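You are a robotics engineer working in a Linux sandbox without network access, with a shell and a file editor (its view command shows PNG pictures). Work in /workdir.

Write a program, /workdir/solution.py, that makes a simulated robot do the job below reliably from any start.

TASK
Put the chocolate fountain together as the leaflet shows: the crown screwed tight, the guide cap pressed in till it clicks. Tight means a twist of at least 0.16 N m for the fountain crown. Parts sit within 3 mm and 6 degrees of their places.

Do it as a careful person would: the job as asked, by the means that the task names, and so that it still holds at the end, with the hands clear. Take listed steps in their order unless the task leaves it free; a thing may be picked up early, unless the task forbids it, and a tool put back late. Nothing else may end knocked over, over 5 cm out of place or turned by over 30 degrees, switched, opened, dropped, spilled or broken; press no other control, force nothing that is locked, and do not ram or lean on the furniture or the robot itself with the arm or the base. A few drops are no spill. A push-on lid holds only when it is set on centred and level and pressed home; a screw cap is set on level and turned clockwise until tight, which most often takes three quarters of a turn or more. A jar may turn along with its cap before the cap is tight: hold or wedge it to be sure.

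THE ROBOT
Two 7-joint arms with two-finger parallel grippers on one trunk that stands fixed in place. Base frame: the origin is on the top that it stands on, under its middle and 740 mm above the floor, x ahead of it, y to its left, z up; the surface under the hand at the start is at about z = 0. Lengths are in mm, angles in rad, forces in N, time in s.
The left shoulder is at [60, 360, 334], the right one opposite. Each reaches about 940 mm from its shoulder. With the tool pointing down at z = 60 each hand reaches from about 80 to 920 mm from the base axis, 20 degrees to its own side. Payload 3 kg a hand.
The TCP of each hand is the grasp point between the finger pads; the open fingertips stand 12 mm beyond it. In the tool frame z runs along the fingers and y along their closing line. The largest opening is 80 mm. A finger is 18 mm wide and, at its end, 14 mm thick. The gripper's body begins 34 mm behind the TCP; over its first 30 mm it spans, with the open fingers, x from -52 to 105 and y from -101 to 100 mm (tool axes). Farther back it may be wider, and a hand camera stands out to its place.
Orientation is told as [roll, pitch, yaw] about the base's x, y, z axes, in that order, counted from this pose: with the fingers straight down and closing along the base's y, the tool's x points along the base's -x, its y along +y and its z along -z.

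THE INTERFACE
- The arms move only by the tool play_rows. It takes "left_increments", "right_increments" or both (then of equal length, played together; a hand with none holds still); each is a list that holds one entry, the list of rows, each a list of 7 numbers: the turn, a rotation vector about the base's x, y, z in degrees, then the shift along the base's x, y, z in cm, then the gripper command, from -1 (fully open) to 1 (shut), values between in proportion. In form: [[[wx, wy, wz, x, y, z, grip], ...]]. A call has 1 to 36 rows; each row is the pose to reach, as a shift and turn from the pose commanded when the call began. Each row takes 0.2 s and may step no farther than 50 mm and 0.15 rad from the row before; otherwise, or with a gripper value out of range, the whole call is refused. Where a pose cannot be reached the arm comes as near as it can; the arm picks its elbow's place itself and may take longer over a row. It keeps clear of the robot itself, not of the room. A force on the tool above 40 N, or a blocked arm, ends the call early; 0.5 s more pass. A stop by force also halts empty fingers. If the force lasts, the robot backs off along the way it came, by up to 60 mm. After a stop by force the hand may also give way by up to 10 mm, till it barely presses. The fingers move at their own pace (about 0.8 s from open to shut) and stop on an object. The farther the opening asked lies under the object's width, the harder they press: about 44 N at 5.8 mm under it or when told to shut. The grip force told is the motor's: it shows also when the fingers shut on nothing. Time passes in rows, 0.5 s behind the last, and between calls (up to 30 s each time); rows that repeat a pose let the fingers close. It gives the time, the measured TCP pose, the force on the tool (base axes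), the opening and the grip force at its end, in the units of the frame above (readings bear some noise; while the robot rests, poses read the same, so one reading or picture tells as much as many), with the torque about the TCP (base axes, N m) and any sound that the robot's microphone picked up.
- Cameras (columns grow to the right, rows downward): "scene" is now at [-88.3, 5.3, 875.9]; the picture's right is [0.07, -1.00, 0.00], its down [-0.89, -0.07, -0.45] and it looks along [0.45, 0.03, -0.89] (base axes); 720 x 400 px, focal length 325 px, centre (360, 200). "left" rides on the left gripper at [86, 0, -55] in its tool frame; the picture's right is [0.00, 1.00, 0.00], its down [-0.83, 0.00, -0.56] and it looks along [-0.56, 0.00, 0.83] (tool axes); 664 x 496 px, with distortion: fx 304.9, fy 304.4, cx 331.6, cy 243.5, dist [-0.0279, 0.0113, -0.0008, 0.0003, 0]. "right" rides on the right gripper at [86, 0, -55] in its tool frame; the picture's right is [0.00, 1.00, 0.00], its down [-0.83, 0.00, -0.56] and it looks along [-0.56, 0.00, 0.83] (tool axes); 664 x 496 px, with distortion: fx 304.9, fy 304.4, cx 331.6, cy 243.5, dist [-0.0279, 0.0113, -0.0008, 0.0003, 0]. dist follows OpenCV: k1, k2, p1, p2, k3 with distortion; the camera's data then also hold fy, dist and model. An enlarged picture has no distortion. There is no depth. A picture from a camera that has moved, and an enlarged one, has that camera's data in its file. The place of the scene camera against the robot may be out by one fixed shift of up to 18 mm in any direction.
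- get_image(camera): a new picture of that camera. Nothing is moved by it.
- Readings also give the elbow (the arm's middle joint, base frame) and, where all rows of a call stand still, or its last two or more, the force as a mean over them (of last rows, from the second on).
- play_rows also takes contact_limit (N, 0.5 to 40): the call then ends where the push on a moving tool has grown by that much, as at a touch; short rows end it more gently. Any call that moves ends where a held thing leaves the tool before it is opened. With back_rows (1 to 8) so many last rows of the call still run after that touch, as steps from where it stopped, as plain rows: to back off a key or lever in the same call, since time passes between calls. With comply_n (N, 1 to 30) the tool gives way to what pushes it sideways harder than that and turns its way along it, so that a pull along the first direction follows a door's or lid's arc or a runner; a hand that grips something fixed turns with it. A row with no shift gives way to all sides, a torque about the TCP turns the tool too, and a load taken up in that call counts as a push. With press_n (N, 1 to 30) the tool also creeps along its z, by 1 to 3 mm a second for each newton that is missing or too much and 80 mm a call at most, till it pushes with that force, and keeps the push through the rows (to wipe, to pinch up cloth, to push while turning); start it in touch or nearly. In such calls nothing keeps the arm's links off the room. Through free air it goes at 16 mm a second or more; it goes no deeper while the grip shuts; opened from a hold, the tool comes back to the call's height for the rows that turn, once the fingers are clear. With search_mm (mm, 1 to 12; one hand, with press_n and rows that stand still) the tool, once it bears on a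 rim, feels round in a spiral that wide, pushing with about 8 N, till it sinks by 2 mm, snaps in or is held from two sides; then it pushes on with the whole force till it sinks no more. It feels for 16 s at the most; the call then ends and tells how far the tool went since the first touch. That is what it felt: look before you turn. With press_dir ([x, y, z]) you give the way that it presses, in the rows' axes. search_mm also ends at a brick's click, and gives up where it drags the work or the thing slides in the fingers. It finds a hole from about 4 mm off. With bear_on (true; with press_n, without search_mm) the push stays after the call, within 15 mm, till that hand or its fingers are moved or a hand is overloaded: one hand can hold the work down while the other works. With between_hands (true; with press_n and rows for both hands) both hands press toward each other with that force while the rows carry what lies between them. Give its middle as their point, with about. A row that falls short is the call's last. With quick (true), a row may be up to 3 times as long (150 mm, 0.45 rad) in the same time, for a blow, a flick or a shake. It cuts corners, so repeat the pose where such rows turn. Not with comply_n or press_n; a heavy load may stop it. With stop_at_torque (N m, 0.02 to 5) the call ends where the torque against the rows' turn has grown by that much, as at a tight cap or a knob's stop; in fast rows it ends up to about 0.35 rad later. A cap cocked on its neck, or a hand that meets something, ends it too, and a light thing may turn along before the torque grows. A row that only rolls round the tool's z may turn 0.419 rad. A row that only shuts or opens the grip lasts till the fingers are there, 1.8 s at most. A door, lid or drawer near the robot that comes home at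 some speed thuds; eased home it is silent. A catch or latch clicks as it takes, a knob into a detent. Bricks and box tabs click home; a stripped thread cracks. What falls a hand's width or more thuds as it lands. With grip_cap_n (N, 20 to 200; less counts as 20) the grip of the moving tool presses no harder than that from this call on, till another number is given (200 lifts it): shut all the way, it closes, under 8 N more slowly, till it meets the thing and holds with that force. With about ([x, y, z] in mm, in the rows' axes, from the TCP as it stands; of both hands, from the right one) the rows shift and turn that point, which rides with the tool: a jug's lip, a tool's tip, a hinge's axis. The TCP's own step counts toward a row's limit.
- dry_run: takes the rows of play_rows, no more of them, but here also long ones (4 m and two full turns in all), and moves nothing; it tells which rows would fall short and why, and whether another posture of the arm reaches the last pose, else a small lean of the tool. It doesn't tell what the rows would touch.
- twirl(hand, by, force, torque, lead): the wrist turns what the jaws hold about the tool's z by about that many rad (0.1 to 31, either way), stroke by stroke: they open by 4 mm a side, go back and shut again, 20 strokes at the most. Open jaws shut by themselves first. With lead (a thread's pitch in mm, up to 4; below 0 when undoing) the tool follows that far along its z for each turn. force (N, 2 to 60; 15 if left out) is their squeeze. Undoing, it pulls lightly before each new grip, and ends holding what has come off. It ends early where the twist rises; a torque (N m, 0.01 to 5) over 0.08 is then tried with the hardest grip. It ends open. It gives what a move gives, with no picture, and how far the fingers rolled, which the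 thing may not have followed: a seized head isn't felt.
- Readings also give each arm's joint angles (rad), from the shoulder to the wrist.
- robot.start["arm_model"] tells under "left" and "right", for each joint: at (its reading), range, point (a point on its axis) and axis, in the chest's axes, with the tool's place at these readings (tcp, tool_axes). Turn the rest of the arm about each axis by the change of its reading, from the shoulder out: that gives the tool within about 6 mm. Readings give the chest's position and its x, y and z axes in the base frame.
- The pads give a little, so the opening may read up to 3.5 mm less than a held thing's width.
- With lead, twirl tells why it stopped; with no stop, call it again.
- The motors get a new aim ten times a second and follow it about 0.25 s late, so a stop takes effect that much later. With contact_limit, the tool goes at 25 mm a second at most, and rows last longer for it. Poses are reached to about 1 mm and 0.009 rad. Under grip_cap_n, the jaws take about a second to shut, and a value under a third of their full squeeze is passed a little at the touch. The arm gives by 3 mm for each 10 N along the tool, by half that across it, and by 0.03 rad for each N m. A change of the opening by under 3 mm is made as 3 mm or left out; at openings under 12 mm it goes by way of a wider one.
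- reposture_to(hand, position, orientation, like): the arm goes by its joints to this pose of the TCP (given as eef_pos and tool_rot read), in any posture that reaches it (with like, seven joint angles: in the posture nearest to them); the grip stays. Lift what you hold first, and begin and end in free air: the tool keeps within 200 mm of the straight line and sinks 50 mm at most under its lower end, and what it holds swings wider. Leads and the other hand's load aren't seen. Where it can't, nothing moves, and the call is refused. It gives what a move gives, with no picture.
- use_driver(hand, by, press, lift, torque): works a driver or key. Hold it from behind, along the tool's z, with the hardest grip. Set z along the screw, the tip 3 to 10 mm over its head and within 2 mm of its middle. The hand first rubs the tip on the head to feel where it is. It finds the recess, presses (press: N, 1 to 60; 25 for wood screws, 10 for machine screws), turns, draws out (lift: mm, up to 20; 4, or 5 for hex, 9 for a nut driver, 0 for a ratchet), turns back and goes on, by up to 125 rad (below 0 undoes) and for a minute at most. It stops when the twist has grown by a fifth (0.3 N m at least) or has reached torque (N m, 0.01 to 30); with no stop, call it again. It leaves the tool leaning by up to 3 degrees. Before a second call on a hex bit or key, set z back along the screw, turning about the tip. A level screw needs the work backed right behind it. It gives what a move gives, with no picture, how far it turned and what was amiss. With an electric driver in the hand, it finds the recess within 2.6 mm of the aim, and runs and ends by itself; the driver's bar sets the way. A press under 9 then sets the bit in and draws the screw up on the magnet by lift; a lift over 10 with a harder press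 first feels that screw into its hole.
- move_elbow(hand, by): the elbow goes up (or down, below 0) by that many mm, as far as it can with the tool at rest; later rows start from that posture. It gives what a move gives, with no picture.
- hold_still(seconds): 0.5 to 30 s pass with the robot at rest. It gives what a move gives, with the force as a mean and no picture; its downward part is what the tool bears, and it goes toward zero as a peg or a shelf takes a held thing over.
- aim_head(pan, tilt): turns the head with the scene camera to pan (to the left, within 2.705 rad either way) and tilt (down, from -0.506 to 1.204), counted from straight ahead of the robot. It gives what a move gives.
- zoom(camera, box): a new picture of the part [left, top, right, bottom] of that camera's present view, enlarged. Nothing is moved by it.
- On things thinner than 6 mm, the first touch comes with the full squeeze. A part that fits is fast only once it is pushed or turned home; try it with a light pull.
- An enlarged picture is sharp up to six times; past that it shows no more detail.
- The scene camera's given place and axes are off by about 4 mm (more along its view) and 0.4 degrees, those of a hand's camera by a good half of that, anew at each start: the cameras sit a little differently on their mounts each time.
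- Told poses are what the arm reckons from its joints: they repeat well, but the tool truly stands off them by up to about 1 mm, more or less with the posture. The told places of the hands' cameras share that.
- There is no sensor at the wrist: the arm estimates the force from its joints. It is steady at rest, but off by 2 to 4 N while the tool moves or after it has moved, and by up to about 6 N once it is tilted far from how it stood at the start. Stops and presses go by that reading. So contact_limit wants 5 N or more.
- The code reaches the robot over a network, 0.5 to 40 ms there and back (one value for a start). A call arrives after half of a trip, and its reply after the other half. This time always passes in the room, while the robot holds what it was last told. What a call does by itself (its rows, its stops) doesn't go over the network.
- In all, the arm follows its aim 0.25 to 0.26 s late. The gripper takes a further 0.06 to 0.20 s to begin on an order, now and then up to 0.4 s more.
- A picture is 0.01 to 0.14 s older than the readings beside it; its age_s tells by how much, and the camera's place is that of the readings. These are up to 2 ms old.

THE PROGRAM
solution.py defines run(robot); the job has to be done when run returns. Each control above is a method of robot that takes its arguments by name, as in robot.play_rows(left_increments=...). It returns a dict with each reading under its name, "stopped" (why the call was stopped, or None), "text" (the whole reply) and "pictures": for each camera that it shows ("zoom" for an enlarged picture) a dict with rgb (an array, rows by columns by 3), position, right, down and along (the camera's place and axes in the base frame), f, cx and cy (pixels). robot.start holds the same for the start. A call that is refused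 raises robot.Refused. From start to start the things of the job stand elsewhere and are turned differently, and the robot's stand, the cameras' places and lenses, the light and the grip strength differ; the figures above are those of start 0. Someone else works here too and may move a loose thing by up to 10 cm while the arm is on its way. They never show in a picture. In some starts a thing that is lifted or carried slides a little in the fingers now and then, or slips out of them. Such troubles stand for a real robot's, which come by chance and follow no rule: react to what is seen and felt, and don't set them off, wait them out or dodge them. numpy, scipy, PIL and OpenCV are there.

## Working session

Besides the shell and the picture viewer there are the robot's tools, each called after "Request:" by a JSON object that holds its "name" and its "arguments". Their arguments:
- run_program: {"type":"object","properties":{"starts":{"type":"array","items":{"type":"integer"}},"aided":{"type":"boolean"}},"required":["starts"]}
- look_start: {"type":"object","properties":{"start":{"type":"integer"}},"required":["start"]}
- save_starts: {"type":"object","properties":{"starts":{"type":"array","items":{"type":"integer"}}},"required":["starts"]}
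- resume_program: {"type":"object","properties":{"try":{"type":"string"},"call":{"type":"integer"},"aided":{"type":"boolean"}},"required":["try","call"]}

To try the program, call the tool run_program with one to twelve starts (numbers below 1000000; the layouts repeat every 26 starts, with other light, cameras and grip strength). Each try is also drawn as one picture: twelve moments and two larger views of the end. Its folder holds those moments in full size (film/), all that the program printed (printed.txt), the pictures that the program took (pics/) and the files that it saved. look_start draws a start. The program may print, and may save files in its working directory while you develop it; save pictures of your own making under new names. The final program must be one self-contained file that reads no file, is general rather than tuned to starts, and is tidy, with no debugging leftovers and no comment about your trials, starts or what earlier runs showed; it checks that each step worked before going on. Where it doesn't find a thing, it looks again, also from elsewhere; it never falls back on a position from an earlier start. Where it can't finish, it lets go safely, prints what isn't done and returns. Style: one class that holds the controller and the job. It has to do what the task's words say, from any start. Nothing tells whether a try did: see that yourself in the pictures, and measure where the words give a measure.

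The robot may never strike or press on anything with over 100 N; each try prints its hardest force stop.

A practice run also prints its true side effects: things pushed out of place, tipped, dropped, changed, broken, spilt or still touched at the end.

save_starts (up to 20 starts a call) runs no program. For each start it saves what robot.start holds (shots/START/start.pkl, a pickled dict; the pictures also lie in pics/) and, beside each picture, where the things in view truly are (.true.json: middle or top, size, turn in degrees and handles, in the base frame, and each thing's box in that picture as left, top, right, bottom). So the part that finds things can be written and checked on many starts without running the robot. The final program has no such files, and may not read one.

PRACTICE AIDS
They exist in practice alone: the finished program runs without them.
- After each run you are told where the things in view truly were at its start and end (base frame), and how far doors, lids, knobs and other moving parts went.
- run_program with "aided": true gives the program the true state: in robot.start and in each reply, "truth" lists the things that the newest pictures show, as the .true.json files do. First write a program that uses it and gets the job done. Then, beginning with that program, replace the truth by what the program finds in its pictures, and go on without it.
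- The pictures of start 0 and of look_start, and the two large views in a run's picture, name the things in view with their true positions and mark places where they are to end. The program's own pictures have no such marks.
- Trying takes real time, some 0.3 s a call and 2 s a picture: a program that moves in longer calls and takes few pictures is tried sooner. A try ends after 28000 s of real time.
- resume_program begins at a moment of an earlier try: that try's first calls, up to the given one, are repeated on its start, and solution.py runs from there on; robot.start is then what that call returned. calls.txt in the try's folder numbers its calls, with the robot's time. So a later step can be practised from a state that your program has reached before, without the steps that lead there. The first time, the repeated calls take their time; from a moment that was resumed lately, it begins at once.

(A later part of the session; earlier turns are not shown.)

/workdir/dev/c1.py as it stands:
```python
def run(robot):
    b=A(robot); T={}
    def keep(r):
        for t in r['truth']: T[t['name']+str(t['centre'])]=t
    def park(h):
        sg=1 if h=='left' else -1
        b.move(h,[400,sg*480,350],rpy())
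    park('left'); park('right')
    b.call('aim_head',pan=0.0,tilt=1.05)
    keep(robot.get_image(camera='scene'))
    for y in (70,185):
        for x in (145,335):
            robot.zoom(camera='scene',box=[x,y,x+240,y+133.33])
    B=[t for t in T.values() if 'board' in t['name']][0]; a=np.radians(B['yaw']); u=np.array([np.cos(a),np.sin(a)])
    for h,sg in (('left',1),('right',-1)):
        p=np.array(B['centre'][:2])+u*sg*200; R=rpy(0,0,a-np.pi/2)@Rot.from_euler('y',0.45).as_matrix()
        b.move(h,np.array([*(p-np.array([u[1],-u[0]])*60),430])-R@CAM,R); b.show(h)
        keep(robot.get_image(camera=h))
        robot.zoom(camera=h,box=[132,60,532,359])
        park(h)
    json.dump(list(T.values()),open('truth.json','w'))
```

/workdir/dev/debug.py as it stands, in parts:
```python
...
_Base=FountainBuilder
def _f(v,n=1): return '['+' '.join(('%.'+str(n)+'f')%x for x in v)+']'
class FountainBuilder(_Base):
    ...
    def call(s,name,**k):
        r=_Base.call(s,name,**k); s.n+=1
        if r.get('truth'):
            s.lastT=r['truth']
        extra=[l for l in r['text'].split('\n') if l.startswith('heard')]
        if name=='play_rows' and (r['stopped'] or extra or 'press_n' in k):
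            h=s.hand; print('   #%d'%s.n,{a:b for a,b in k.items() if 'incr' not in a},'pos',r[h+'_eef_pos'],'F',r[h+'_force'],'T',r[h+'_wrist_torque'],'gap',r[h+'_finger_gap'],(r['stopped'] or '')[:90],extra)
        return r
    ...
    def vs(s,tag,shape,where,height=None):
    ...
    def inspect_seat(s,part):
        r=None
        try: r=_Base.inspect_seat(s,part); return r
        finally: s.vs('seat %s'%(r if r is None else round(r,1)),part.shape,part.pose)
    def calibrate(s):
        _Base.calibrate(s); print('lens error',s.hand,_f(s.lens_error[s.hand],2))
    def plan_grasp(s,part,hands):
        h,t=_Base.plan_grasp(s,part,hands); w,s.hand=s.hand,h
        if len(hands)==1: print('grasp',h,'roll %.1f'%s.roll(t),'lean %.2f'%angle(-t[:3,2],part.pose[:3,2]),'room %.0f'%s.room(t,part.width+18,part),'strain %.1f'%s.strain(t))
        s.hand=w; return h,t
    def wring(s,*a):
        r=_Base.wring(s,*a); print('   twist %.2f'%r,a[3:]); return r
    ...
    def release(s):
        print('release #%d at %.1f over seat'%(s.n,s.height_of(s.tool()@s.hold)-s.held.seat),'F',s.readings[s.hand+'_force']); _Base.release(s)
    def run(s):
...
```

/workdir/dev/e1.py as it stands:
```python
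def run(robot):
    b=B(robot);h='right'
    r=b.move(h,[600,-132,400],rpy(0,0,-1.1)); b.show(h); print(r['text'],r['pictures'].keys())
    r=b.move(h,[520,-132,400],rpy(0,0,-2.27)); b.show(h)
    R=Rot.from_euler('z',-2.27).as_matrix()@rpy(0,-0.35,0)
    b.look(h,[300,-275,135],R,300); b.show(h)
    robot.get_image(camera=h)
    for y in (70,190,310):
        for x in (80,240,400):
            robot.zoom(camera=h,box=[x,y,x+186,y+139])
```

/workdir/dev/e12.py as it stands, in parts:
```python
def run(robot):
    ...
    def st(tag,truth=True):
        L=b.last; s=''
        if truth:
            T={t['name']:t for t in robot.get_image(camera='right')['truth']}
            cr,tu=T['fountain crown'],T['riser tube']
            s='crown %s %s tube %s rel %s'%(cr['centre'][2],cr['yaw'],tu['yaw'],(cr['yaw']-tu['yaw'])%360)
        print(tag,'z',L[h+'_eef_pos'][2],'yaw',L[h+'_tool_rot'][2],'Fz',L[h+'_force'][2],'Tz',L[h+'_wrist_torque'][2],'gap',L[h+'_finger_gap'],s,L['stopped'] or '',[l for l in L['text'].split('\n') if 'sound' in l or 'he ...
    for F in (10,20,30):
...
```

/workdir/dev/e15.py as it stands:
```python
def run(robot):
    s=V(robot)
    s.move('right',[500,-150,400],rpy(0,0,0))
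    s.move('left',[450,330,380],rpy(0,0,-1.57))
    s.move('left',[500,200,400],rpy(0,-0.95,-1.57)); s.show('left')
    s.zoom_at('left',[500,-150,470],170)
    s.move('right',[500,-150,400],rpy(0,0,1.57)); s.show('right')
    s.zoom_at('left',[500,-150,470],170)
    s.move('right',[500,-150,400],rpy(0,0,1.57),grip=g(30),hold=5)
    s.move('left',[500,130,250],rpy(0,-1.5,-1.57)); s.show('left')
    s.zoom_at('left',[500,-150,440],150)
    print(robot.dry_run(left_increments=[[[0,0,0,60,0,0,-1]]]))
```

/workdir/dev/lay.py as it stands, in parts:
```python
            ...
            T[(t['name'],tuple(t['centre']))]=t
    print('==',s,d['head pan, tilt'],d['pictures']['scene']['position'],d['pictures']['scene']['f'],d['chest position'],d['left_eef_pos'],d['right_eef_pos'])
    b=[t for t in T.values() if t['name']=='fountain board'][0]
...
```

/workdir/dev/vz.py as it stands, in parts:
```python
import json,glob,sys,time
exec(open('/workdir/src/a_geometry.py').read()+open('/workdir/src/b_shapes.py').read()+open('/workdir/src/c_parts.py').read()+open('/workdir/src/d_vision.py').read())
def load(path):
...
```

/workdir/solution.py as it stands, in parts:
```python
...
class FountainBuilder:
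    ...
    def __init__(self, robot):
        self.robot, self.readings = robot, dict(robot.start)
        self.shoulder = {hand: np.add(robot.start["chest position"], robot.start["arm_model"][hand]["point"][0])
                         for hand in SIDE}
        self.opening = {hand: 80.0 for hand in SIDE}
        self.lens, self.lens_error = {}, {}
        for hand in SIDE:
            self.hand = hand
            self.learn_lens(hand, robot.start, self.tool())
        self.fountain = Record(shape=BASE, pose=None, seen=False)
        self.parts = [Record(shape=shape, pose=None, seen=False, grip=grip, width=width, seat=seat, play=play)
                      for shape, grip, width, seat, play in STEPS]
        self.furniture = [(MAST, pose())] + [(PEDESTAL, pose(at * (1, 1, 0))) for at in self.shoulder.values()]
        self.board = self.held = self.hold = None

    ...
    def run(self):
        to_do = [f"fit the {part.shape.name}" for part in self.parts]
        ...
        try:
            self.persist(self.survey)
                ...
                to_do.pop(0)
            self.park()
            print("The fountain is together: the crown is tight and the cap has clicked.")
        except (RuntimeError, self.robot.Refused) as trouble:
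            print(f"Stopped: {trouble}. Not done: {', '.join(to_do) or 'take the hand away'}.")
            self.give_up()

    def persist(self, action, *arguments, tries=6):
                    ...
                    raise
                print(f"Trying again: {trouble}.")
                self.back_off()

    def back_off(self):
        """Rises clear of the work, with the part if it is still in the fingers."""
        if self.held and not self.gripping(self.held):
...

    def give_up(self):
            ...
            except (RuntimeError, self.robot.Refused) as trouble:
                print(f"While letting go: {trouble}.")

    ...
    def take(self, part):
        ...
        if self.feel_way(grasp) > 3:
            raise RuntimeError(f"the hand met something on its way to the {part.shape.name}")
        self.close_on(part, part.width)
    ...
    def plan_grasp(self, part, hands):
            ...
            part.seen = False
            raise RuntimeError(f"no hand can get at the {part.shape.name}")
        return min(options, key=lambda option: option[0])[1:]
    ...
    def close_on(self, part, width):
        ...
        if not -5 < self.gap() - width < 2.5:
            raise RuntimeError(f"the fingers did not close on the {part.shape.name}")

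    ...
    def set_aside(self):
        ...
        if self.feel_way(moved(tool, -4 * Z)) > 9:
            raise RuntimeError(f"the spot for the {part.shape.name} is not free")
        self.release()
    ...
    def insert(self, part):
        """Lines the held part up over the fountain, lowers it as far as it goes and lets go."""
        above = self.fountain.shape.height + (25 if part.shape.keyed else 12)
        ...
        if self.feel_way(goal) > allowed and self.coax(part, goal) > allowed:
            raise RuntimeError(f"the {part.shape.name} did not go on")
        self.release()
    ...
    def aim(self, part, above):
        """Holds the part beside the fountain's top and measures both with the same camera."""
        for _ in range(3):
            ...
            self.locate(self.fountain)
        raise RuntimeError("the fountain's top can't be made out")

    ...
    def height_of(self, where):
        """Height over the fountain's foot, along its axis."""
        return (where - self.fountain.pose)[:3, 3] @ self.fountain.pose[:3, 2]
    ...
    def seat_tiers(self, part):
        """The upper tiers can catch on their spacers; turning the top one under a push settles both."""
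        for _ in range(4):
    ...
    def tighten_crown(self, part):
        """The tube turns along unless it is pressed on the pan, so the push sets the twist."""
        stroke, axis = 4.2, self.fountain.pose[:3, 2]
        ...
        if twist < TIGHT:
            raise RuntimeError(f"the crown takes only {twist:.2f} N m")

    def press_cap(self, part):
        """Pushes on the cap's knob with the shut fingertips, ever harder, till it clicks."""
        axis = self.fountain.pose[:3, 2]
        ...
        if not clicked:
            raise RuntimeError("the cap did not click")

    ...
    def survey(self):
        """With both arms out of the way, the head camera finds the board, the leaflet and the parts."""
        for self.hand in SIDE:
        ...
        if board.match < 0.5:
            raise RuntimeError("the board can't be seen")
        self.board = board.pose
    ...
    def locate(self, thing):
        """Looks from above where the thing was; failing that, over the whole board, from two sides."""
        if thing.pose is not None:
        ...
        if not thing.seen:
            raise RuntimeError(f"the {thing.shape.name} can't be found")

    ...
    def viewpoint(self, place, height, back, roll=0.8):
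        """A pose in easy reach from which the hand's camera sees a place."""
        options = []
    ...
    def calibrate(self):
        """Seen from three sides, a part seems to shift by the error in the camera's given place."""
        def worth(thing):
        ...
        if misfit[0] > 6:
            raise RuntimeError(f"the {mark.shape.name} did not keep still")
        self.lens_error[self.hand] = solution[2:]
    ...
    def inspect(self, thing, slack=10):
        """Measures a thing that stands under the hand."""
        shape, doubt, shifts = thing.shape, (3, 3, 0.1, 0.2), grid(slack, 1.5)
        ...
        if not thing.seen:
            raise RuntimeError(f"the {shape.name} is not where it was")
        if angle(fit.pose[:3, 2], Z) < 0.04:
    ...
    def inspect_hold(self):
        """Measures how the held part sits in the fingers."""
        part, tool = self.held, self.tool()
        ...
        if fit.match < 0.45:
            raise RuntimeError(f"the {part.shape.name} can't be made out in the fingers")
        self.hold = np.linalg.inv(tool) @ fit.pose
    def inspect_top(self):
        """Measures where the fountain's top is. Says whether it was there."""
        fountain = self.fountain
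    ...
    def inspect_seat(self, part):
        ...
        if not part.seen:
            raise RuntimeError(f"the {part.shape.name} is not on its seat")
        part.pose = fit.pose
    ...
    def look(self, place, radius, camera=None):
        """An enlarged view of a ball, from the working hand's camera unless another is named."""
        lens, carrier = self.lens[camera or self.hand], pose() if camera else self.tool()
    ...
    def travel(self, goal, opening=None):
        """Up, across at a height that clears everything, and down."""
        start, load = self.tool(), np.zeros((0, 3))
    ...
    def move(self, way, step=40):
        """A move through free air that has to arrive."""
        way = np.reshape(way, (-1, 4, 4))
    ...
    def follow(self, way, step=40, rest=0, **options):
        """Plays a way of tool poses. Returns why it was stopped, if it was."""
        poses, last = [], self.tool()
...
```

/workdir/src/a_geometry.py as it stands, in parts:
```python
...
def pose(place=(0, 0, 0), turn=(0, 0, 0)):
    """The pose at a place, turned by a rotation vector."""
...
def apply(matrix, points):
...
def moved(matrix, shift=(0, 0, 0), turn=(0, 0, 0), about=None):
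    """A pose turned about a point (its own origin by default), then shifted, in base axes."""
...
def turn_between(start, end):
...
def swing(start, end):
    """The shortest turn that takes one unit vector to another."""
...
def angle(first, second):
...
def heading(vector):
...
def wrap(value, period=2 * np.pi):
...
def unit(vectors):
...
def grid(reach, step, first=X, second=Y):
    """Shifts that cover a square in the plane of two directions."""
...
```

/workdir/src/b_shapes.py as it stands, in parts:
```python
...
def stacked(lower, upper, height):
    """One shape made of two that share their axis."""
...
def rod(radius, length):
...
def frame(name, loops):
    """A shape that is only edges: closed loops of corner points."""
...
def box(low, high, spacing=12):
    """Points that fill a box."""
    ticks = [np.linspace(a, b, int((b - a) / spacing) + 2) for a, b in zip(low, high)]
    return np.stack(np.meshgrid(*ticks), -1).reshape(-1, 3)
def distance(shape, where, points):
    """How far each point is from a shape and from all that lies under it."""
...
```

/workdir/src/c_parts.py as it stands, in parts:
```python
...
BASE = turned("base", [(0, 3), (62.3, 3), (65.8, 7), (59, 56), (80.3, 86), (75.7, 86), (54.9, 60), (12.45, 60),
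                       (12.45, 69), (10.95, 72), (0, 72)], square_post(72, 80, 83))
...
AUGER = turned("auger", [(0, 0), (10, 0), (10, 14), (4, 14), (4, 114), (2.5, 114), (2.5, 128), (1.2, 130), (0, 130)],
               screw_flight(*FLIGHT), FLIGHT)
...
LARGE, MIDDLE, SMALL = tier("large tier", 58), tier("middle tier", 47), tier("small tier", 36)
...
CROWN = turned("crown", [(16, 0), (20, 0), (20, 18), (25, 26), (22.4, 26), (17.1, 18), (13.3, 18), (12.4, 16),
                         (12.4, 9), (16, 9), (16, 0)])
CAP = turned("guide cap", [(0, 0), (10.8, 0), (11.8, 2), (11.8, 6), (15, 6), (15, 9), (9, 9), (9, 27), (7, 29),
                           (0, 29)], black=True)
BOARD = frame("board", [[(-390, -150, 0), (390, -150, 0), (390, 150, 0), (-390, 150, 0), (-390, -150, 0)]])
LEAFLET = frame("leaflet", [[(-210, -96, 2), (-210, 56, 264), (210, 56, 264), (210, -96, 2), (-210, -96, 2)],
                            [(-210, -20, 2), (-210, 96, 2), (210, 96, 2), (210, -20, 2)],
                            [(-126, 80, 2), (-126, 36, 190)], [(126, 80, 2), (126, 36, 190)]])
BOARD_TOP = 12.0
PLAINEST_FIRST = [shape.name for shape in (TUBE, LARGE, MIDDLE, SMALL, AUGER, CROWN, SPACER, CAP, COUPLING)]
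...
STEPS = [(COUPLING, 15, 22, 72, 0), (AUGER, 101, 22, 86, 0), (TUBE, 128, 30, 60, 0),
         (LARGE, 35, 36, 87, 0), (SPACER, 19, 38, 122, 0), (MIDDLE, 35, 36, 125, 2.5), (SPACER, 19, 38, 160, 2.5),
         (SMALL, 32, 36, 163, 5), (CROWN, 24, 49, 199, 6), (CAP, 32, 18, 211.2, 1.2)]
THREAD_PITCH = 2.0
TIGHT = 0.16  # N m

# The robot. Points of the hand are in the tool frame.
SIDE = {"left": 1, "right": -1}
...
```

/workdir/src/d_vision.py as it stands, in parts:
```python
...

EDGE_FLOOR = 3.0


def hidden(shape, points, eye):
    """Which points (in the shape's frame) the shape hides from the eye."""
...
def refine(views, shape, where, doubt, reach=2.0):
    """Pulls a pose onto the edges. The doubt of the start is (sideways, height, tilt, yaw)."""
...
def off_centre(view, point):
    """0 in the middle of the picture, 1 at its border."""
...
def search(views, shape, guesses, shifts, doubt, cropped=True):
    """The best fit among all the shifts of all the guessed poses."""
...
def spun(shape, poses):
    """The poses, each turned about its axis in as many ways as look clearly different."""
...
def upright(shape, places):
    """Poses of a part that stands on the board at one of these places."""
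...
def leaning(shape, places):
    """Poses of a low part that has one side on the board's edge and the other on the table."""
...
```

```bash
cd /workdir; cp solution.py tmp/sol_v1_debug.py
awk '{d=$2-p; p=$2; printf "%s:%.1f%s ",$1,d,($4=="zoom"?"z":"")}' runs/022_start4/calls.txt | cut -d' ' -f1-42,119-142,208-236,258-354; grep -n "press_n" dev/e1[0-4].py | head
```

```text
1:2.1 2:3.6 3:1.1 4:0.0 5:0.0z 6:3.0z 7:0.0z 8:0.1z 9:14.2 10:0.1z 11:6.0 12:0.0z 13:4.8 14:0.0z 15:3.9 16:0.0z 17:2.3 18:0.0z 19:3.4 20:0.0z 21:6.6 22:0.1z 23:3.1 24:0.9 25:1.9 26:0.9 27:2.0 28:2.5 29:0.0z 30:0.5z 31:2.2 32:1.3 33:0.9 34:1.0 35:1.9 36:0.7 37:1.5 38:1.4 39:1.5 40:0.0z 41:4.7 42:0.0z 119:0.0z 120:3.0 121:0.0z 122:5.1 123:8.1 124:1.3 125:0.1z 126:1.6 127:1.0 128:1.9 129:1.6 130:1.9 131:4.0 132:0.0z 133:0.1z 134:1.9 135:1.0 136:0.9 137:0.9 138:2.9 139:1.1 140:1.5 141:1.5 142:0.1z 208:0.1z 209:1.4 210:0.0z 211:1.2 212:4.1 213:2.1 214:1.0 215:0.9 216:0.9 217:1.1 218:7.7 219:0.7 220:1.4 221:1.7 222:2.3 223:0.0z 224:1.2 225:6.2 226:2.1 227:0.9 228:0.9 229:0.9 230:1.2 231:7.7 232:0.7 233:1.4 234:1.7 235:2.3 236:0.0z 258:0.0z 259:1.5 260:0.0z 261:1.1 262:4.7 263:2.2 264:0.9 265:0.9 266:0.9 267:1.6 268:7.8 269:0.7 270:0.9 271:7.7 272:0.7 273:0.8 274:0.9 275:0.9 276:0.9 277:2.4 278:7.7 279:0.7 280:1.9 281:7.7 282:0.7 283:0.9 284:2.4 285:7.7 286:0.8 287:1.8 288:7.8 289:0.7 290:0.9 291:0.9 292:0.9 293:1.6 294:7.8 295:0.7 296:1.5 297:7.8 298:0.7 299:0.7 300:0.9 301:0.9 302:0.9 303:1.7 304:7.7 305:0.7 306:1.5 307:7.8 308:0.7 309:0.9 310:0.9 311:0.9 312:1.6 313:7.8 314:0.7 315:1.5 316:0.9 317:2.0 318:2.7 319:0.0z 320:6.1 321:0.1z 322:4.0 323:0.1z 324:1.7 325:0.9 326:1.9 327:1.2 328:1.9 329:5.0 330:0.0z 331:0.2z 332:1.9 333:0.9 334:1.0 335:0.9 336:1.8 337:0.7 338:1.7 339:1.4 340:1.5 341:0.0z 342:1.7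 343:1.1 344:0.9 345:1.0 346:1.3 347:1.0 348:1.7 349:1.7 350:1.5 351:1.3 352:1.4 353:0.0z 354:4.7
dev/e10.py:12:    b.rel(h,[0,0,0],w=[0,0,-1.5],n=15,press_n=5); b.show(h,'turn'); st()
dev/e11.py:9:            b.rel(h,[0,0,0],w=[0,0,-0.55],n=6,press_n=10 if k==0 or i<3 else 20); st('turn')
dev/e12.py:12:            b.rel(h,[0,0,0],w=[0,0,-0.55],n=6,hold=0,press_n=F); st('turn%d'%F)
dev/e12.py:13:            for j in range(3): b.rel(h,[0,0,0],hold=3,press_n=F); st('  hold',False)
dev/e12.py:33:        b.rel(h,[0,0,0],hold=8,press_n=F); b.show(h,'press%d'%F); cap()
dev/e14.py:12:        b.rel(h,[0,0,0],hold=8,press_n=F); b.show(h,'press%d'%F); cap()
```

View /workdir/runs/022_start4/film.png

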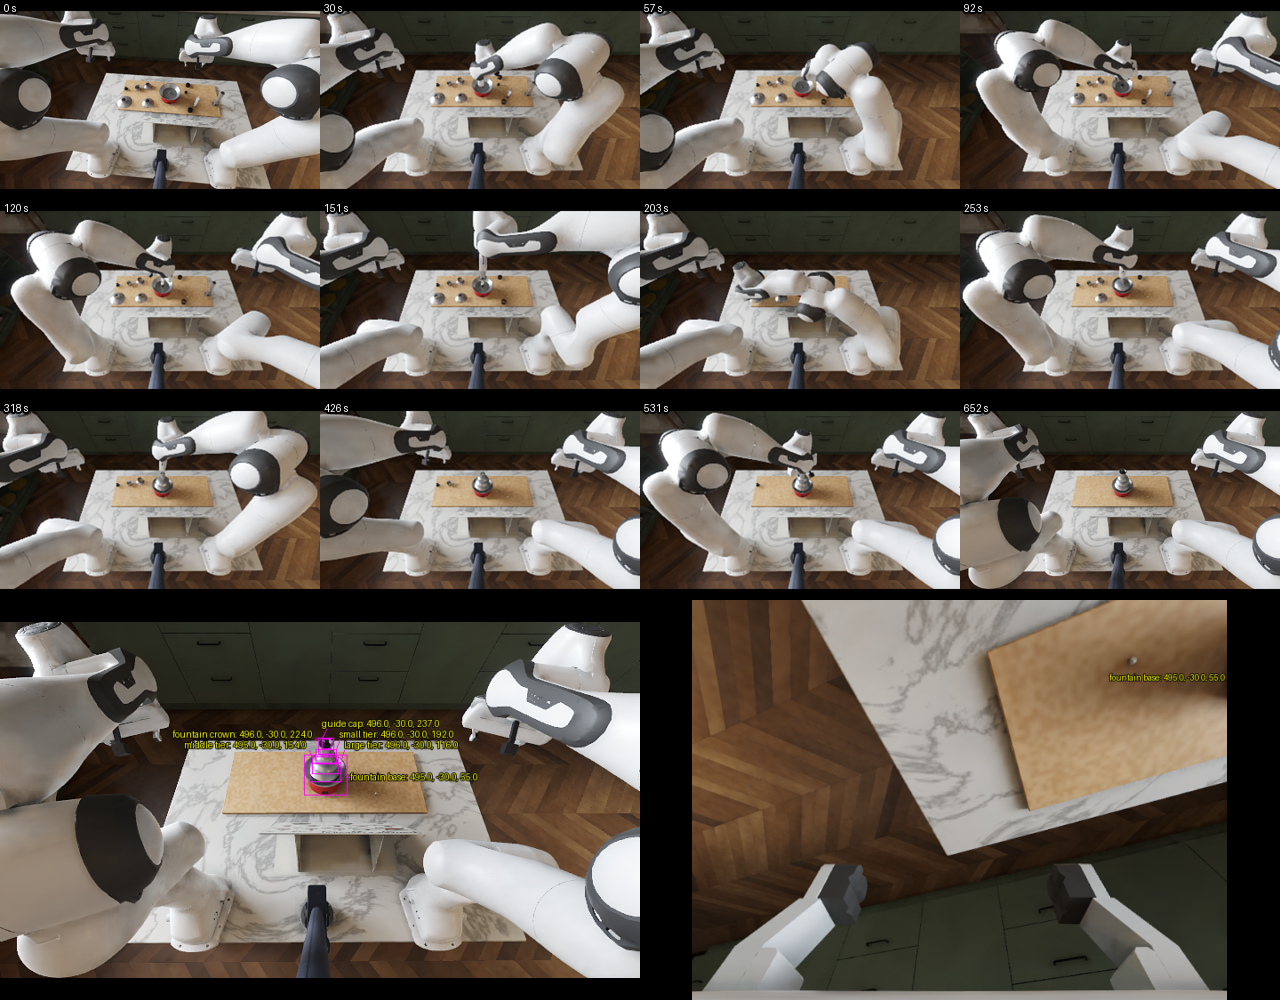

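```bash
cd /workdir; for d in runs/020_*; do echo $d $(stat -c %y $d/pics/000_left.png $d/pics/009_zoom.png $d/printed.txt | cut -c12-19); done; stat -c %y runs/022_start4/pics/005_zoom.png runs/022_start4/pics/353_zoom.png runs/022_start4/solution.py; tail -3 runs/020_start26/printed.txt; nproc; uptime
```

```text
runs/020_start26 00:00:00 00:00:00 20:10:42
runs/020_start31 00:00:00 00:00:00 20:11:06
runs/020_start35 00:00:00 00:00:00 20:10:44
runs/020_start40 00:00:00 00:00:00 20:11:18
runs/020_start41 00:00:00 00:00:00 20:11:41
runs/020_start43 00:00:00 00:00:00 20:11:11
runs/020_start45 00:00:00 00:00:00 20:10:42
runs/020_start47 00:00:00 00:00:00 20:11:40
runs/020_start49 00:00:00 00:00:00 20:11:14
runs/020_start51 00:00:00 00:00:00 20:10:39
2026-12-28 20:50:17.927532637 +0000
    B=[t for t in T.values() if 'board' in t['name']][0]; a=np.radians(B['yaw']); u=np.array([np.cos(a),np.sin(a)])
      ~~~~~~~~~~~~~~~~~~~~~~~~~~~~~~~~~~~~~~~~~~~~~~~^^^
IndexError: list index out of range
2
 21:49:12 up  6:52,  0 users,  load average: 0.01, 0.02, 0.00stat: cannot statx 'runs/022_start4/pics/005_zoom.png': No such file or directory
stat: cannot statx 'runs/022_start4/pics/353_zoom.png': No such file or directory
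```

```bash
cd /workdir; python3 - <<'E'
p='/workdir/src/c_parts.py'; s=open(p).read()
s=s[:s.index("# The robot.")]+'''
# ---------------------------------------------------------------- the arms
# An arm's roll is its last joint's angle from the middle of its range. Hand points are in the tool frame.

DOWN = pose(turn=np.pi * Y)
PALM = 34
HAND = np.vstack([box((-22, -101, -PALM), (22, 101, -PALM)), box((-32, -101, -95), (32, 101, -70), 24),
                  box((-52, -15, -85), (-30, 15, -45)), box((72, -13, -80), (105, 13, -46)),
                  box((-45, -80, -150), (45, 45, -115), 24)])
FINGER, PEDESTAL, MAST = rod(8, 46), rod(100, 450), rod(45, 800)
ROLL_MIDDLE = -np.pi / 4


def tool_yaw(arm, place, roll):
    return heading(place - arm.shoulder) + arm.side * (roll + ROLL_MIDDLE)


def roll_of(arm, tool):
    return wrap(arm.side * (heading(-tool[:3, 0]) - tool_yaw(arm, tool[:3, 3], 0)))


def stance(arm, where, height, roll, lean=0):
    """The tool pointing down a thing's axis, so high over its foot."""
    place = apply(where, Z * height)
    return pose(place, swing(Z, where[:3, 2])) @ pose(turn=Z * tool_yaw(arm, place, roll)) @ pose(turn=Y * lean) @ DOWN


def wrist_of(arm, tool):
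    return apply(tool, 88 * unit(apply(np.linalg.inv(tool), arm.shoulder) * (1, 1, 0)) - 207 * Z)


def strain(arm, tool):
    """Near 0 for an easy pose; over 2 where the arm is at the end of its reach or of its roll."""
    span = np.linalg.norm(wrist_of(arm, tool) - arm.shoulder)
    return max(0, span - 675) / 18 + max(0, 300 - span) / 30 + (roll_of(arm, tool) / 2.3) ** 4


def arc(arm, start, end):
    """Poses from start to end that go round the shoulder and keep the roll within its range."""
    polar, leans = [], []
    for tool in (start, end):
        out, yaw = tool[:3, 3] - arm.shoulder, tool_yaw(arm, tool[:3, 3], roll_of(arm, tool))
        polar.append(np.array([heading(out), np.hypot(*out[:2]), out[2], yaw]))
        leans.append(pose(turn=-Z * yaw) @ moved(tool, -tool[:3, 3]))
    change = polar[1] - polar[0]
    length = np.hypot(change[0] * max(polar[0][1], polar[1][1]), change[1])
    way = []
    for share in np.linspace(0, 1, 2 + int(max(length / 42, abs(change[3]) / 0.135))):
        bearing, reach, rise, yaw = polar[0] + share * change
        place = arm.shoulder + (reach * np.cos(bearing), reach * np.sin(bearing), rise)
        way.append(pose(place, Z * yaw) @ moved(leans[0], turn=share * turn_between(*leans)))
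    return way

'''
open(p,'w').write(s)
E
cat > src/e_job.py <<'E'
# ---------------------------------------------------------------- the controller and the job

class FountainBuilder:
    """One arm works at a time while the other waits at the side. A setback raises RuntimeError."""

    def __init__(self, robot):
        self.robot, self.readings, self.lens = robot, dict(robot.start), {}
        self.arms = [Record(name=name, side=side, opening=80, lens_error=None,
                            shoulder=np.add(robot.start["chest position"], robot.start["arm_model"][name]["point"][0]))
                     for name, side in (("left", 1), ("right", -1))]
        for self.arm in self.arms:
            self.learn_lens(self.arm.name, robot.start, self.tool())
        self.fountain = Record(shape=BASE, pose=None, seen=False)
        self.parts = [Record(shape=shape, pose=None, seen=False, grip=grip, width=width, seat=seat, play=play)
                      for shape, grip, width, seat, play in STEPS]
        self.board = self.leaflet = self.held = self.hold = None

    # ------------------------------------------------------------ the job

    def run(self):
        finish = {SMALL.name: self.seat_tiers, CROWN.name: self.tighten_crown, CAP.name: self.press_cap}
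        try:
            self.persist(self.survey)
            self.persist(self.measure_base)
            while self.parts:
                part = self.parts[0]
                self.persist(self.install, part)
                if part.shape.name in finish:
                    self.persist(finish[part.shape.name], part, tries=3)
                self.fountain.shape = stacked(self.fountain.shape, part.shape, part.seat)
                self.parts.pop(0)
            self.persist(self.park)
            print("The fountain is together: the crown is tight and the cap has clicked.")
        except (RuntimeError, self.robot.Refused) as trouble:
            print(f"Stopped: {trouble}. Not done:", ", ".join(part.shape.name for part in self.parts) or "parking")
            self.let_go()

    def persist(self, action, *arguments, tries=6):
        for left in reversed(range(tries)):
            try:
                return action(*arguments)
            except RuntimeError as trouble:
                if not left:
                    raise
                print(f"Trying again: {trouble}.")
                self.back_off()

    def back_off(self):
        """Rises clear of the work, with the part if it is still in the fingers."""
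        if not self.held:
            self.set_opening(min(80, self.gap() + 14))
        rise = self.fountain.shape.height + 50 + (self.held.grip if self.held else 12) - self.tool()[2, 3]
        self.follow([moved(self.tool(), Z * max(rise, 0))], 15)

    def let_go(self):
        for action in (self.back_off, self.set_aside, self.park):
            try:
                if self.held or action != self.set_aside:
                    action()
            except (RuntimeError, self.robot.Refused) as trouble:
                print(f"While letting go: {trouble}.")

    def install(self, part):
        if not self.held and not self.near_seat(part):
            self.take(part)
            if angle(self.hold[:3, 2], -Z) > 0.15 or not self.serves(self.arm, part):
                self.set_aside()
                self.take(part)
        if self.held:
            self.insert(part)
        self.check_seated(part, part.play + 2.5)

    def near_seat(self, part):
        return part.seen and np.linalg.norm((part.pose - self.fountain.pose)[:2, 3]) < 40

    # ------------------------------------------------------------ taking and setting down

    def take(self, part):
        self.locate(part)
        arm, grasp = self.plan_grasp(part, self.arms)
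        self.use(arm)
        over = stance(arm, pose(apply(part.pose, Z * part.shape.height)), 45, roll_of(arm, grasp))
        self.travel(over, part.width + 18)
        self.inspect(part)
        grasp = self.plan_grasp(part, [arm])[1]
        self.travel(moved(grasp, (part.shape.height - part.grip + 22) * part.pose[:3, 2]))
        if self.feel_way(grasp) > 3:
            raise RuntimeError(f"the hand met something on its way to the {part.shape.name}")
        self.close_on(part, part.width)
        hold = np.linalg.inv(self.tool()) @ part.pose
        self.held, self.hold = part, moved(hold, -Y * apply(hold, Z * part.grip)[1])
        self.move([moved(self.tool(), 30 * Z)], 8)

    def plan_grasp(self, part, arms):
        """The arm and tool pose that take the part with room to spare and with the least detour."""
        options = []
        for arm in arms:
            for lean in (0, -0.25, 0.25, -0.5, 0.5) if part.shape.height < 50 else (0,):
                detour = 5 * (lean != 0 or not self.serves(arm, part)) + 4 * abs(lean) + 0.5 * (arm is not self.arm)
                for roll in np.linspace(-2.4, 2.4, 33):
                    tool = stance(arm, part.pose, part.grip + 6 * abs(lean), roll, lean)
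                    room = self.room(arm, tool, part.width + 18, part) if strain(arm, tool) < 2.4 else 0
                    cost = strain(arm, tool) + 0.02 * max(0, 25 - room) ** 2 + 0.1 * abs(roll - roll_of(arm, self.tool(arm)))
                    if room > 2:
                        options.append((cost + detour, arm, tool))
        if not options:
            part.seen = False
            raise RuntimeError(f"no hand can get at the {part.shape.name}")
        return min(options, key=lambda option: option[0])[1:]

    def serves(self, arm, part):
        """Whether an arm reaches high enough over the fountain to fit the part."""
        return strain(arm, stance(arm, self.fountain.pose, self.fountain.shape.height + part.grip + 25, 0)) < 1.5

    def close_on(self, part, width):
        self.set_opening(0)
        if not -5 < self.gap() - width < 2.5:
            raise RuntimeError(f"the fingers did not close on the {part.shape.name}")

    def set_aside(self):
        """Stands the held part on a free spot of the board that both arms reach."""
        part, corner = self.held, np.array([360, 120]) - self.held.shape.radius
        spots = apply(self.board, box((*-corner, 0), (*corner, 0), 20))
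        room = np.min([distance(shape, where, spots) for shape, where in self.solids()], axis=0) - part.shape.radius
        far = np.max([np.linalg.norm((spots - arm.shoulder)[:, :2], axis=1) for arm in self.arms], axis=0)
        worth = np.minimum(room, 70) - np.maximum(far - 650, 0)
        spot, tool = self.plan_setting([pose(spot) for spot in spots[np.argsort(-worth)[:12]]], 24)
        self.travel(moved(tool, 40 * Z))
        self.inspect_hold()
        if self.feel_way(moved(self.tool_for(spot), -4 * Z)) > 9:
            raise RuntimeError(f"the spot for the {part.shape.name} is not free")
        self.release()

    def plan_setting(self, places, ways):
        """The easiest way to hold the part at one of the places, turned about its axis: its pose and the tool's."""
        options = []
        for place in places:
            for yaw in np.arange(ways) * 2 * np.pi / ways:
                where = place @ pose(turn=Z * yaw)
                tool = where @ np.linalg.inv(self.hold)
                room = self.room(self.arm, tool, self.held.width + 14)
                turn = abs(roll_of(self.arm, tool) - roll_of(self.arm, self.tool()))
                options.append((strain(self.arm, tool) + 0.02 * max(0, 25 - room) ** 2 + 0.1 * turn, where, tool))
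        return min(options, key=lambda option: option[0])[1:]

    def tool_for(self, place, keyed=False):
        """The tool pose, turned least from the present one, that puts the held part at a place."""
        yaw = heading((self.tool() @ self.hold)[:3, 0] @ place[:3, :3])
        return place @ pose(turn=Z * (yaw - keyed * wrap(yaw, np.pi / 2))) @ np.linalg.inv(self.hold)

    def release(self):
        part = self.held
        part.pose, self.held = self.tool() @ self.hold, None
        self.set_opening(part.width + 14)
        self.move([moved(self.tool(), (part.shape.height - part.grip + 30) * part.pose[:3, 2])], 15)

    # ------------------------------------------------------------ fitting

    def insert(self, part):
        """Lines the held part up over the fountain, lowers it as far as it goes and lets go."""
        top = self.fountain.shape.height
        above = top + (25 if part.shape.keyed else 12)
        self.aim(part, above)
        axis = self.fountain.pose[:3, 2]
        tool = self.tool_for(self.fountain.pose @ pose(Z * part.seat), part.shape.keyed)
        self.move([moved(tool, (height - part.seat) * axis) for height in (above, top + 3)], 25)
        self.settle(moved(tool, (top + 3 - part.seat) * axis))
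        # The palm must stay over the auger's tip, so the lower rings slide the last of their way down the tube.
        lowest = max(-2, top + 3 - PALM - self.height_of(tool))
        goal, allowed = moved(tool, lowest * axis), max(0, part.play - lowest) + 2
        if self.feel_way(goal) > allowed and self.coax(part, goal) > allowed:
            raise RuntimeError(f"the {part.shape.name} did not go on")
        self.release()

    def aim(self, part, above):
        """Holds the part beside the fountain's top and measures both with the same camera."""
        for _ in range(3):
            tool = self.plan_setting([self.fountain.pose @ pose(Z * above)], 4 if part.shape.keyed else 24)[1]
            beside = [moved(tool, side * (part.shape.radius + 28) * tool[:3, 1]) for side in (-1, 1)]
            self.travel(min(beside, key=lambda option: strain(self.arm, option)))
            if self.inspect_top():
                return self.inspect_hold()
            self.locate(self.fountain)
        raise RuntimeError("the fountain's top can't be made out")

    def coax(self, part, goal):
        """Pushes lightly while turning a keyed part to and fro, or while feeling round with a plain one."""
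        start, axis = self.tool(), self.fountain.pose[:3, 2]
        if part.shape.keyed:
            for yaw in np.radians([3, -3, 6, -6, 9, -9, 12, -12]):
                sunk = self.height_of(start) - self.height_of(self.tool())
                if sunk < 4:
                    self.follow([moved(start, -sunk * axis, yaw * axis, self.fountain.pose[:3, 3])], rest=3, press_n=6)
        else:
            self.follow([start], rest=3, press_n=8, search_mm=3)
        return self.feel_way(moved(self.tool(), (self.height_of(goal) - self.height_of(self.tool())) * axis))

    def height_of(self, where):
        """Height over the fountain's foot, along its axis."""
        return (where - self.fountain.pose)[:3, 3] @ self.fountain.pose[:3, 2]

    def check_seated(self, part, tolerance):
        self.inspect_seat(part)
        if self.rise(part) > tolerance:
            raise RuntimeError(f"the {part.shape.name} sits {self.rise(part):.0f} mm too high")
        if part.shape.keyed:
            self.fountain.pose = self.fountain.pose @ pose(turn=Z * heading(part.pose[:3, 0] @ self.fountain.pose[:3, :3]))

    def rise(self, part):
        return self.height_of(part.pose) - part.seat

    def wring(self, part, grip, width, force):
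        """One clockwise stroke on a fitted part, pressing it down. Returns the twist at the stroke's end."""
        axis, height = self.fountain.pose[:3, 2], self.height_of(part.pose) + grip
        start = stance(self.arm, self.fountain.pose, height, self.arm.side * STROKE / 2)
        if self.height_of(self.tool()) > height + 10:
            self.travel(stance(self.arm, self.fountain.pose, height + 40, roll_of(self.arm, self.tool())), part.width + 14)
            if self.feel_way(moved(self.tool(), -40 * axis)) > 3:
                raise RuntimeError(f"the hand met something on its way to the {part.shape.name}")
        self.spin(self.arm.side * (roll_of(self.arm, start) - roll_of(self.arm, self.tool())))
        self.settle(start)
        self.close_on(part, width)
        self.spin(-STROKE, press_n=force)
        loaded = self.torque()
        self.follow([moved(self.tool(), GIVE * force * axis)])
        self.set_opening(part.width + 14)
        return (loaded - self.torque()) @ axis

    def seat_tiers(self, part):
        """The upper tiers can catch on their spacers; turning the top one under a push settles both."""
        for _ in range(3):
            if self.rise(part) > 1.2:
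                for _ in range(2):
                    self.wring(part, 29, part.width, 9)
                self.move([moved(self.tool(), 45 * self.fountain.pose[:3, 2])], 15)
                self.inspect_seat(part)
        if self.rise(part) > 2.8:
            raise RuntimeError("the tiers do not settle")

    def tighten_crown(self, part):
        """The tube turns along unless it is pressed on the pan, so the push sets the twist."""
        lead, axis = THREAD_PITCH * STROKE / (2 * np.pi), self.fountain.pose[:3, 2]
        for force in [8] * int(self.rise(part) / lead) + [25, 25, 28, 30]:
            twist = self.wring(part, 13, 40, force)
            part.pose = moved(part.pose, -min(lead, self.rise(part)) * axis)
            if force > 20 and twist > 1.25 * TIGHT:
                break
        self.move([moved(self.tool(), 55 * axis)], 15)
        self.check_seated(part, 1.5)
        if twist < TIGHT:
            raise RuntimeError(f"the crown takes only {twist:.2f} N m")

    def press_cap(self, part):
        """Pushes on the cap's knob with the shut fingertips, ever harder, till it clicks."""
        axis = self.fountain.pose[:3, 2]
        touch = stance(self.arm, self.fountain.pose, part.seat + CAP.height + 12, roll_of(self.arm, self.tool()))
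        self.set_opening(0)
        self.travel(moved(touch, 12 * axis))
        self.feel_way(moved(touch, -3 * axis))
        clicked = "snap" in self.readings["text"]
        for force, deeper in ((18, 0), (30, 0), (None, 3), (None, 7)):
            if not clicked:
                self.follow([moved(self.tool(), -deeper * axis)], rest=5, **({"press_n": force} if force else {}))
                clicked = "snap" in self.readings["text"]
        self.follow([moved(self.tool(), 45 * axis)], 15)
        self.check_seated(part, 1.5)
        if not clicked:
            raise RuntimeError("the cap did not click")

    # ------------------------------------------------------------ finding things

    def survey(self):
        """With both arms out of the way, the head camera finds the board, the leaflet and the parts."""
        for self.arm in self.arms:
            self.park()
        self.call("aim_head", pan=0.0, tilt=1.05)
        self.learn_lens("scene", self.call("get_image", camera="scene"), pose())
        view = self.look((400, 0, 0), 450, "scene")
        guesses = [pose((450, 0, BOARD_TOP), Z * yaw) for yaw in np.arange(0, np.pi, 0.025)]
        board = search([view], BOARD, guesses, grid(240, 7), (10, 0.1, 0.001, 0.03), cropped=False)
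        if board.match < 0.5:
            raise RuntimeError("the board can't be seen")
        view.known.append((BOARD, board.pose))
        guesses = [pose((300, 0, 0), Z * yaw) for yaw in np.arange(0, 2 * np.pi, 0.05)]
        leaflet = search([view], LEAFLET, guesses, grid(400, 7), (10, 0.1, 0.001, 0.05), cropped=False)
        self.board, self.leaflet = board.pose, leaflet.pose
        self.take_stock([self.look(place, 215, "scene") for place in self.stations()], self.board_places(), 0.6)

    def measure_base(self):
        self.locate(self.fountain)
        self.travel(self.viewpoint(self.fountain.pose[:3, 3], 210, 0))
        self.inspect(self.fountain)

    def stations(self):
        return apply(self.board, [(along, 0, 0) for along in (-290, 0, 290)])

    def board_places(self):
        return apply(self.board, box((-400, -160, 0), (400, 160, 0), 81))

    def take_stock(self, views, places, enough):
        """Finds what the views should show: first where it was, then upright or leaning at these places."""
        loose = sorted(self.loose(), key=lambda part: PLAINEST_FIRST.index(part.shape.name))
        wanted = [thing for thing in [self.fountain] + loose
                  if not thing.seen or min(off_centre(view, thing.pose[:3, 3]) for view in views) < 0.85]
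        for stage, needed in enumerate((0.55, 0.7, enough)):
            for thing in [thing for thing in wanted if thing.seen or stage]:
                shape = thing.shape
                if stage:
                    guesses = upright(shape, places) + (leaning(shape, places) if stage == 2 else [])
                    fit = search(views, shape, guesses, grid(50, 2.5), (5, 3, 0.02 * stage ** 2, 0.3), cropped=False)
                else:
                    fit = search(views, shape, spun(shape, [thing.pose]), grid(25, 2.5), (5, 3, 0.02, 0.3), cropped=False)
                thing.seen = fit.quality > needed
                if thing.seen:
                    thing.pose, wanted = fit.pose, [other for other in wanted if other is not thing]
                    for view in views:
                        view.known.append((shape, fit.pose))
                        view.solids.append((shape, fit.pose))

    def locate(self, thing):
        """Looks from above where the thing was; failing that, over the whole board, from two sides."""
        if thing.pose is not None:
            place = thing.pose[:3, 3]
            self.take_stock([self.overlook(place, 0.8)], place + grid(80, 80), 0.66)
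        for roll in (0.8, -1.2):
            if not thing.seen:
                self.take_stock([self.overlook(place, roll) for place in self.stations()], self.board_places(), 0.58)
        if not thing.seen:
            raise RuntimeError(f"the {thing.shape.name} can't be found")

    def overlook(self, place, roll):
        if not self.held:
            self.use(min(self.arms, key=lambda arm: strain(arm, stance(arm, pose(place), 40, 0)) + 0.5 * (arm is not self.arm)))
        self.travel(self.viewpoint(place, 310 + (self.held.grip if self.held else 0), 60, roll))
        return self.look(place, 190)

    def viewpoint(self, place, height, back, roll=0.8):
        """A pose in easy reach from which the hand's camera sees a place."""
        options = []
        for turn in roll + np.linspace(-3, 3, 13):
            for further in (0, 50, 100, 150):
                tool = stance(self.arm, pose((*place[:2], 0)), height, turn) @ pose(X * (back + further))
                options.append((3 * strain(self.arm, tool) + abs(turn - roll) + further / 50, tool))
        return min(options, key=lambda option: option[0])[1]

    def calibrate(self):
        """Seen from three sides, a part seems to shift by the error in the camera's given place."""
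        def worth(thing):
            awkward = strain(self.arm, stance(self.arm, thing.pose, 210, 0)) > 1 or thing.pose[2, 2] < 0.9995
            return thing.shape.radius - 100 * awkward

        mark = max((thing for thing in [self.fountain] + self.loose() if thing.seen), key=worth)
        rates, places = [], []
        for roll in (1.6, 0, -1.6):
            self.travel(stance(self.arm, pose(mark.pose[:3, 3]), max(165, mark.shape.height + 60), roll), 80)
            self.inspect(mark, 25)
            rates.append(np.hstack([np.eye(3)[:, :2], self.tool()[:3, :3]]))
            places.append(mark.pose[:3, 3] - BOARD_TOP * Z)
        solution, misfit = np.linalg.lstsq(np.vstack(rates), np.hstack(places), rcond=None)[:2]
        if misfit[0] > 6:
            raise RuntimeError(f"the {mark.shape.name} did not keep still")
        self.arm.lens_error, mark.pose[:3, 3] = solution[2:], (*solution[:2], BOARD_TOP)

    # ------------------------------------------------------------ measuring things

    def close_ups(self, thing, where, slack=10):
        """A view of the whole thing and, for the auger, a closer one of its flight's end."""
        shape = thing.shape
        views = [self.look(apply(where, Z * shape.height / 2), np.hypot(shape.radius, shape.height / 2) + slack)]
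        if shape is AUGER:
            views.append(self.look(apply(where, Z * (shape.height - 20)), 18 + slack))
        for view in views:
            view.solids += self.solids(thing)
        return views

    def inspect(self, thing, slack=10):
        """Measures a thing that stands under the hand."""
        shape, doubt, shifts = thing.shape, (3, 3, 0.1, 0.2), grid(slack, 1.5)
        views, place = self.close_ups(thing, thing.pose, slack), [thing.pose[:3, 3]]
        fit = measure(views, shape, spun(shape, [thing.pose]), shifts, doubt)
        if fit.match < 0.75:
            other = measure(views, shape, upright(shape, place) + leaning(shape, place), shifts, doubt)
            fit = max(fit, other, key=lambda fit: fit.match)
        thing.seen = fit.match > 0.55
        if not thing.seen:
            raise RuntimeError(f"the {shape.name} is not where it was")
        if angle(fit.pose[:3, 2], Z) < 0.04:
            level = moved(fit.pose, turn=swing(fit.pose[:3, 2], Z), about=apply(fit.pose, Z * shape.height / 2))
            fit = refine(views, shape, level, (1, 1, 1e-4, 0.1), 0.8)
        thing.pose = fit.pose

    def inspect_hold(self):
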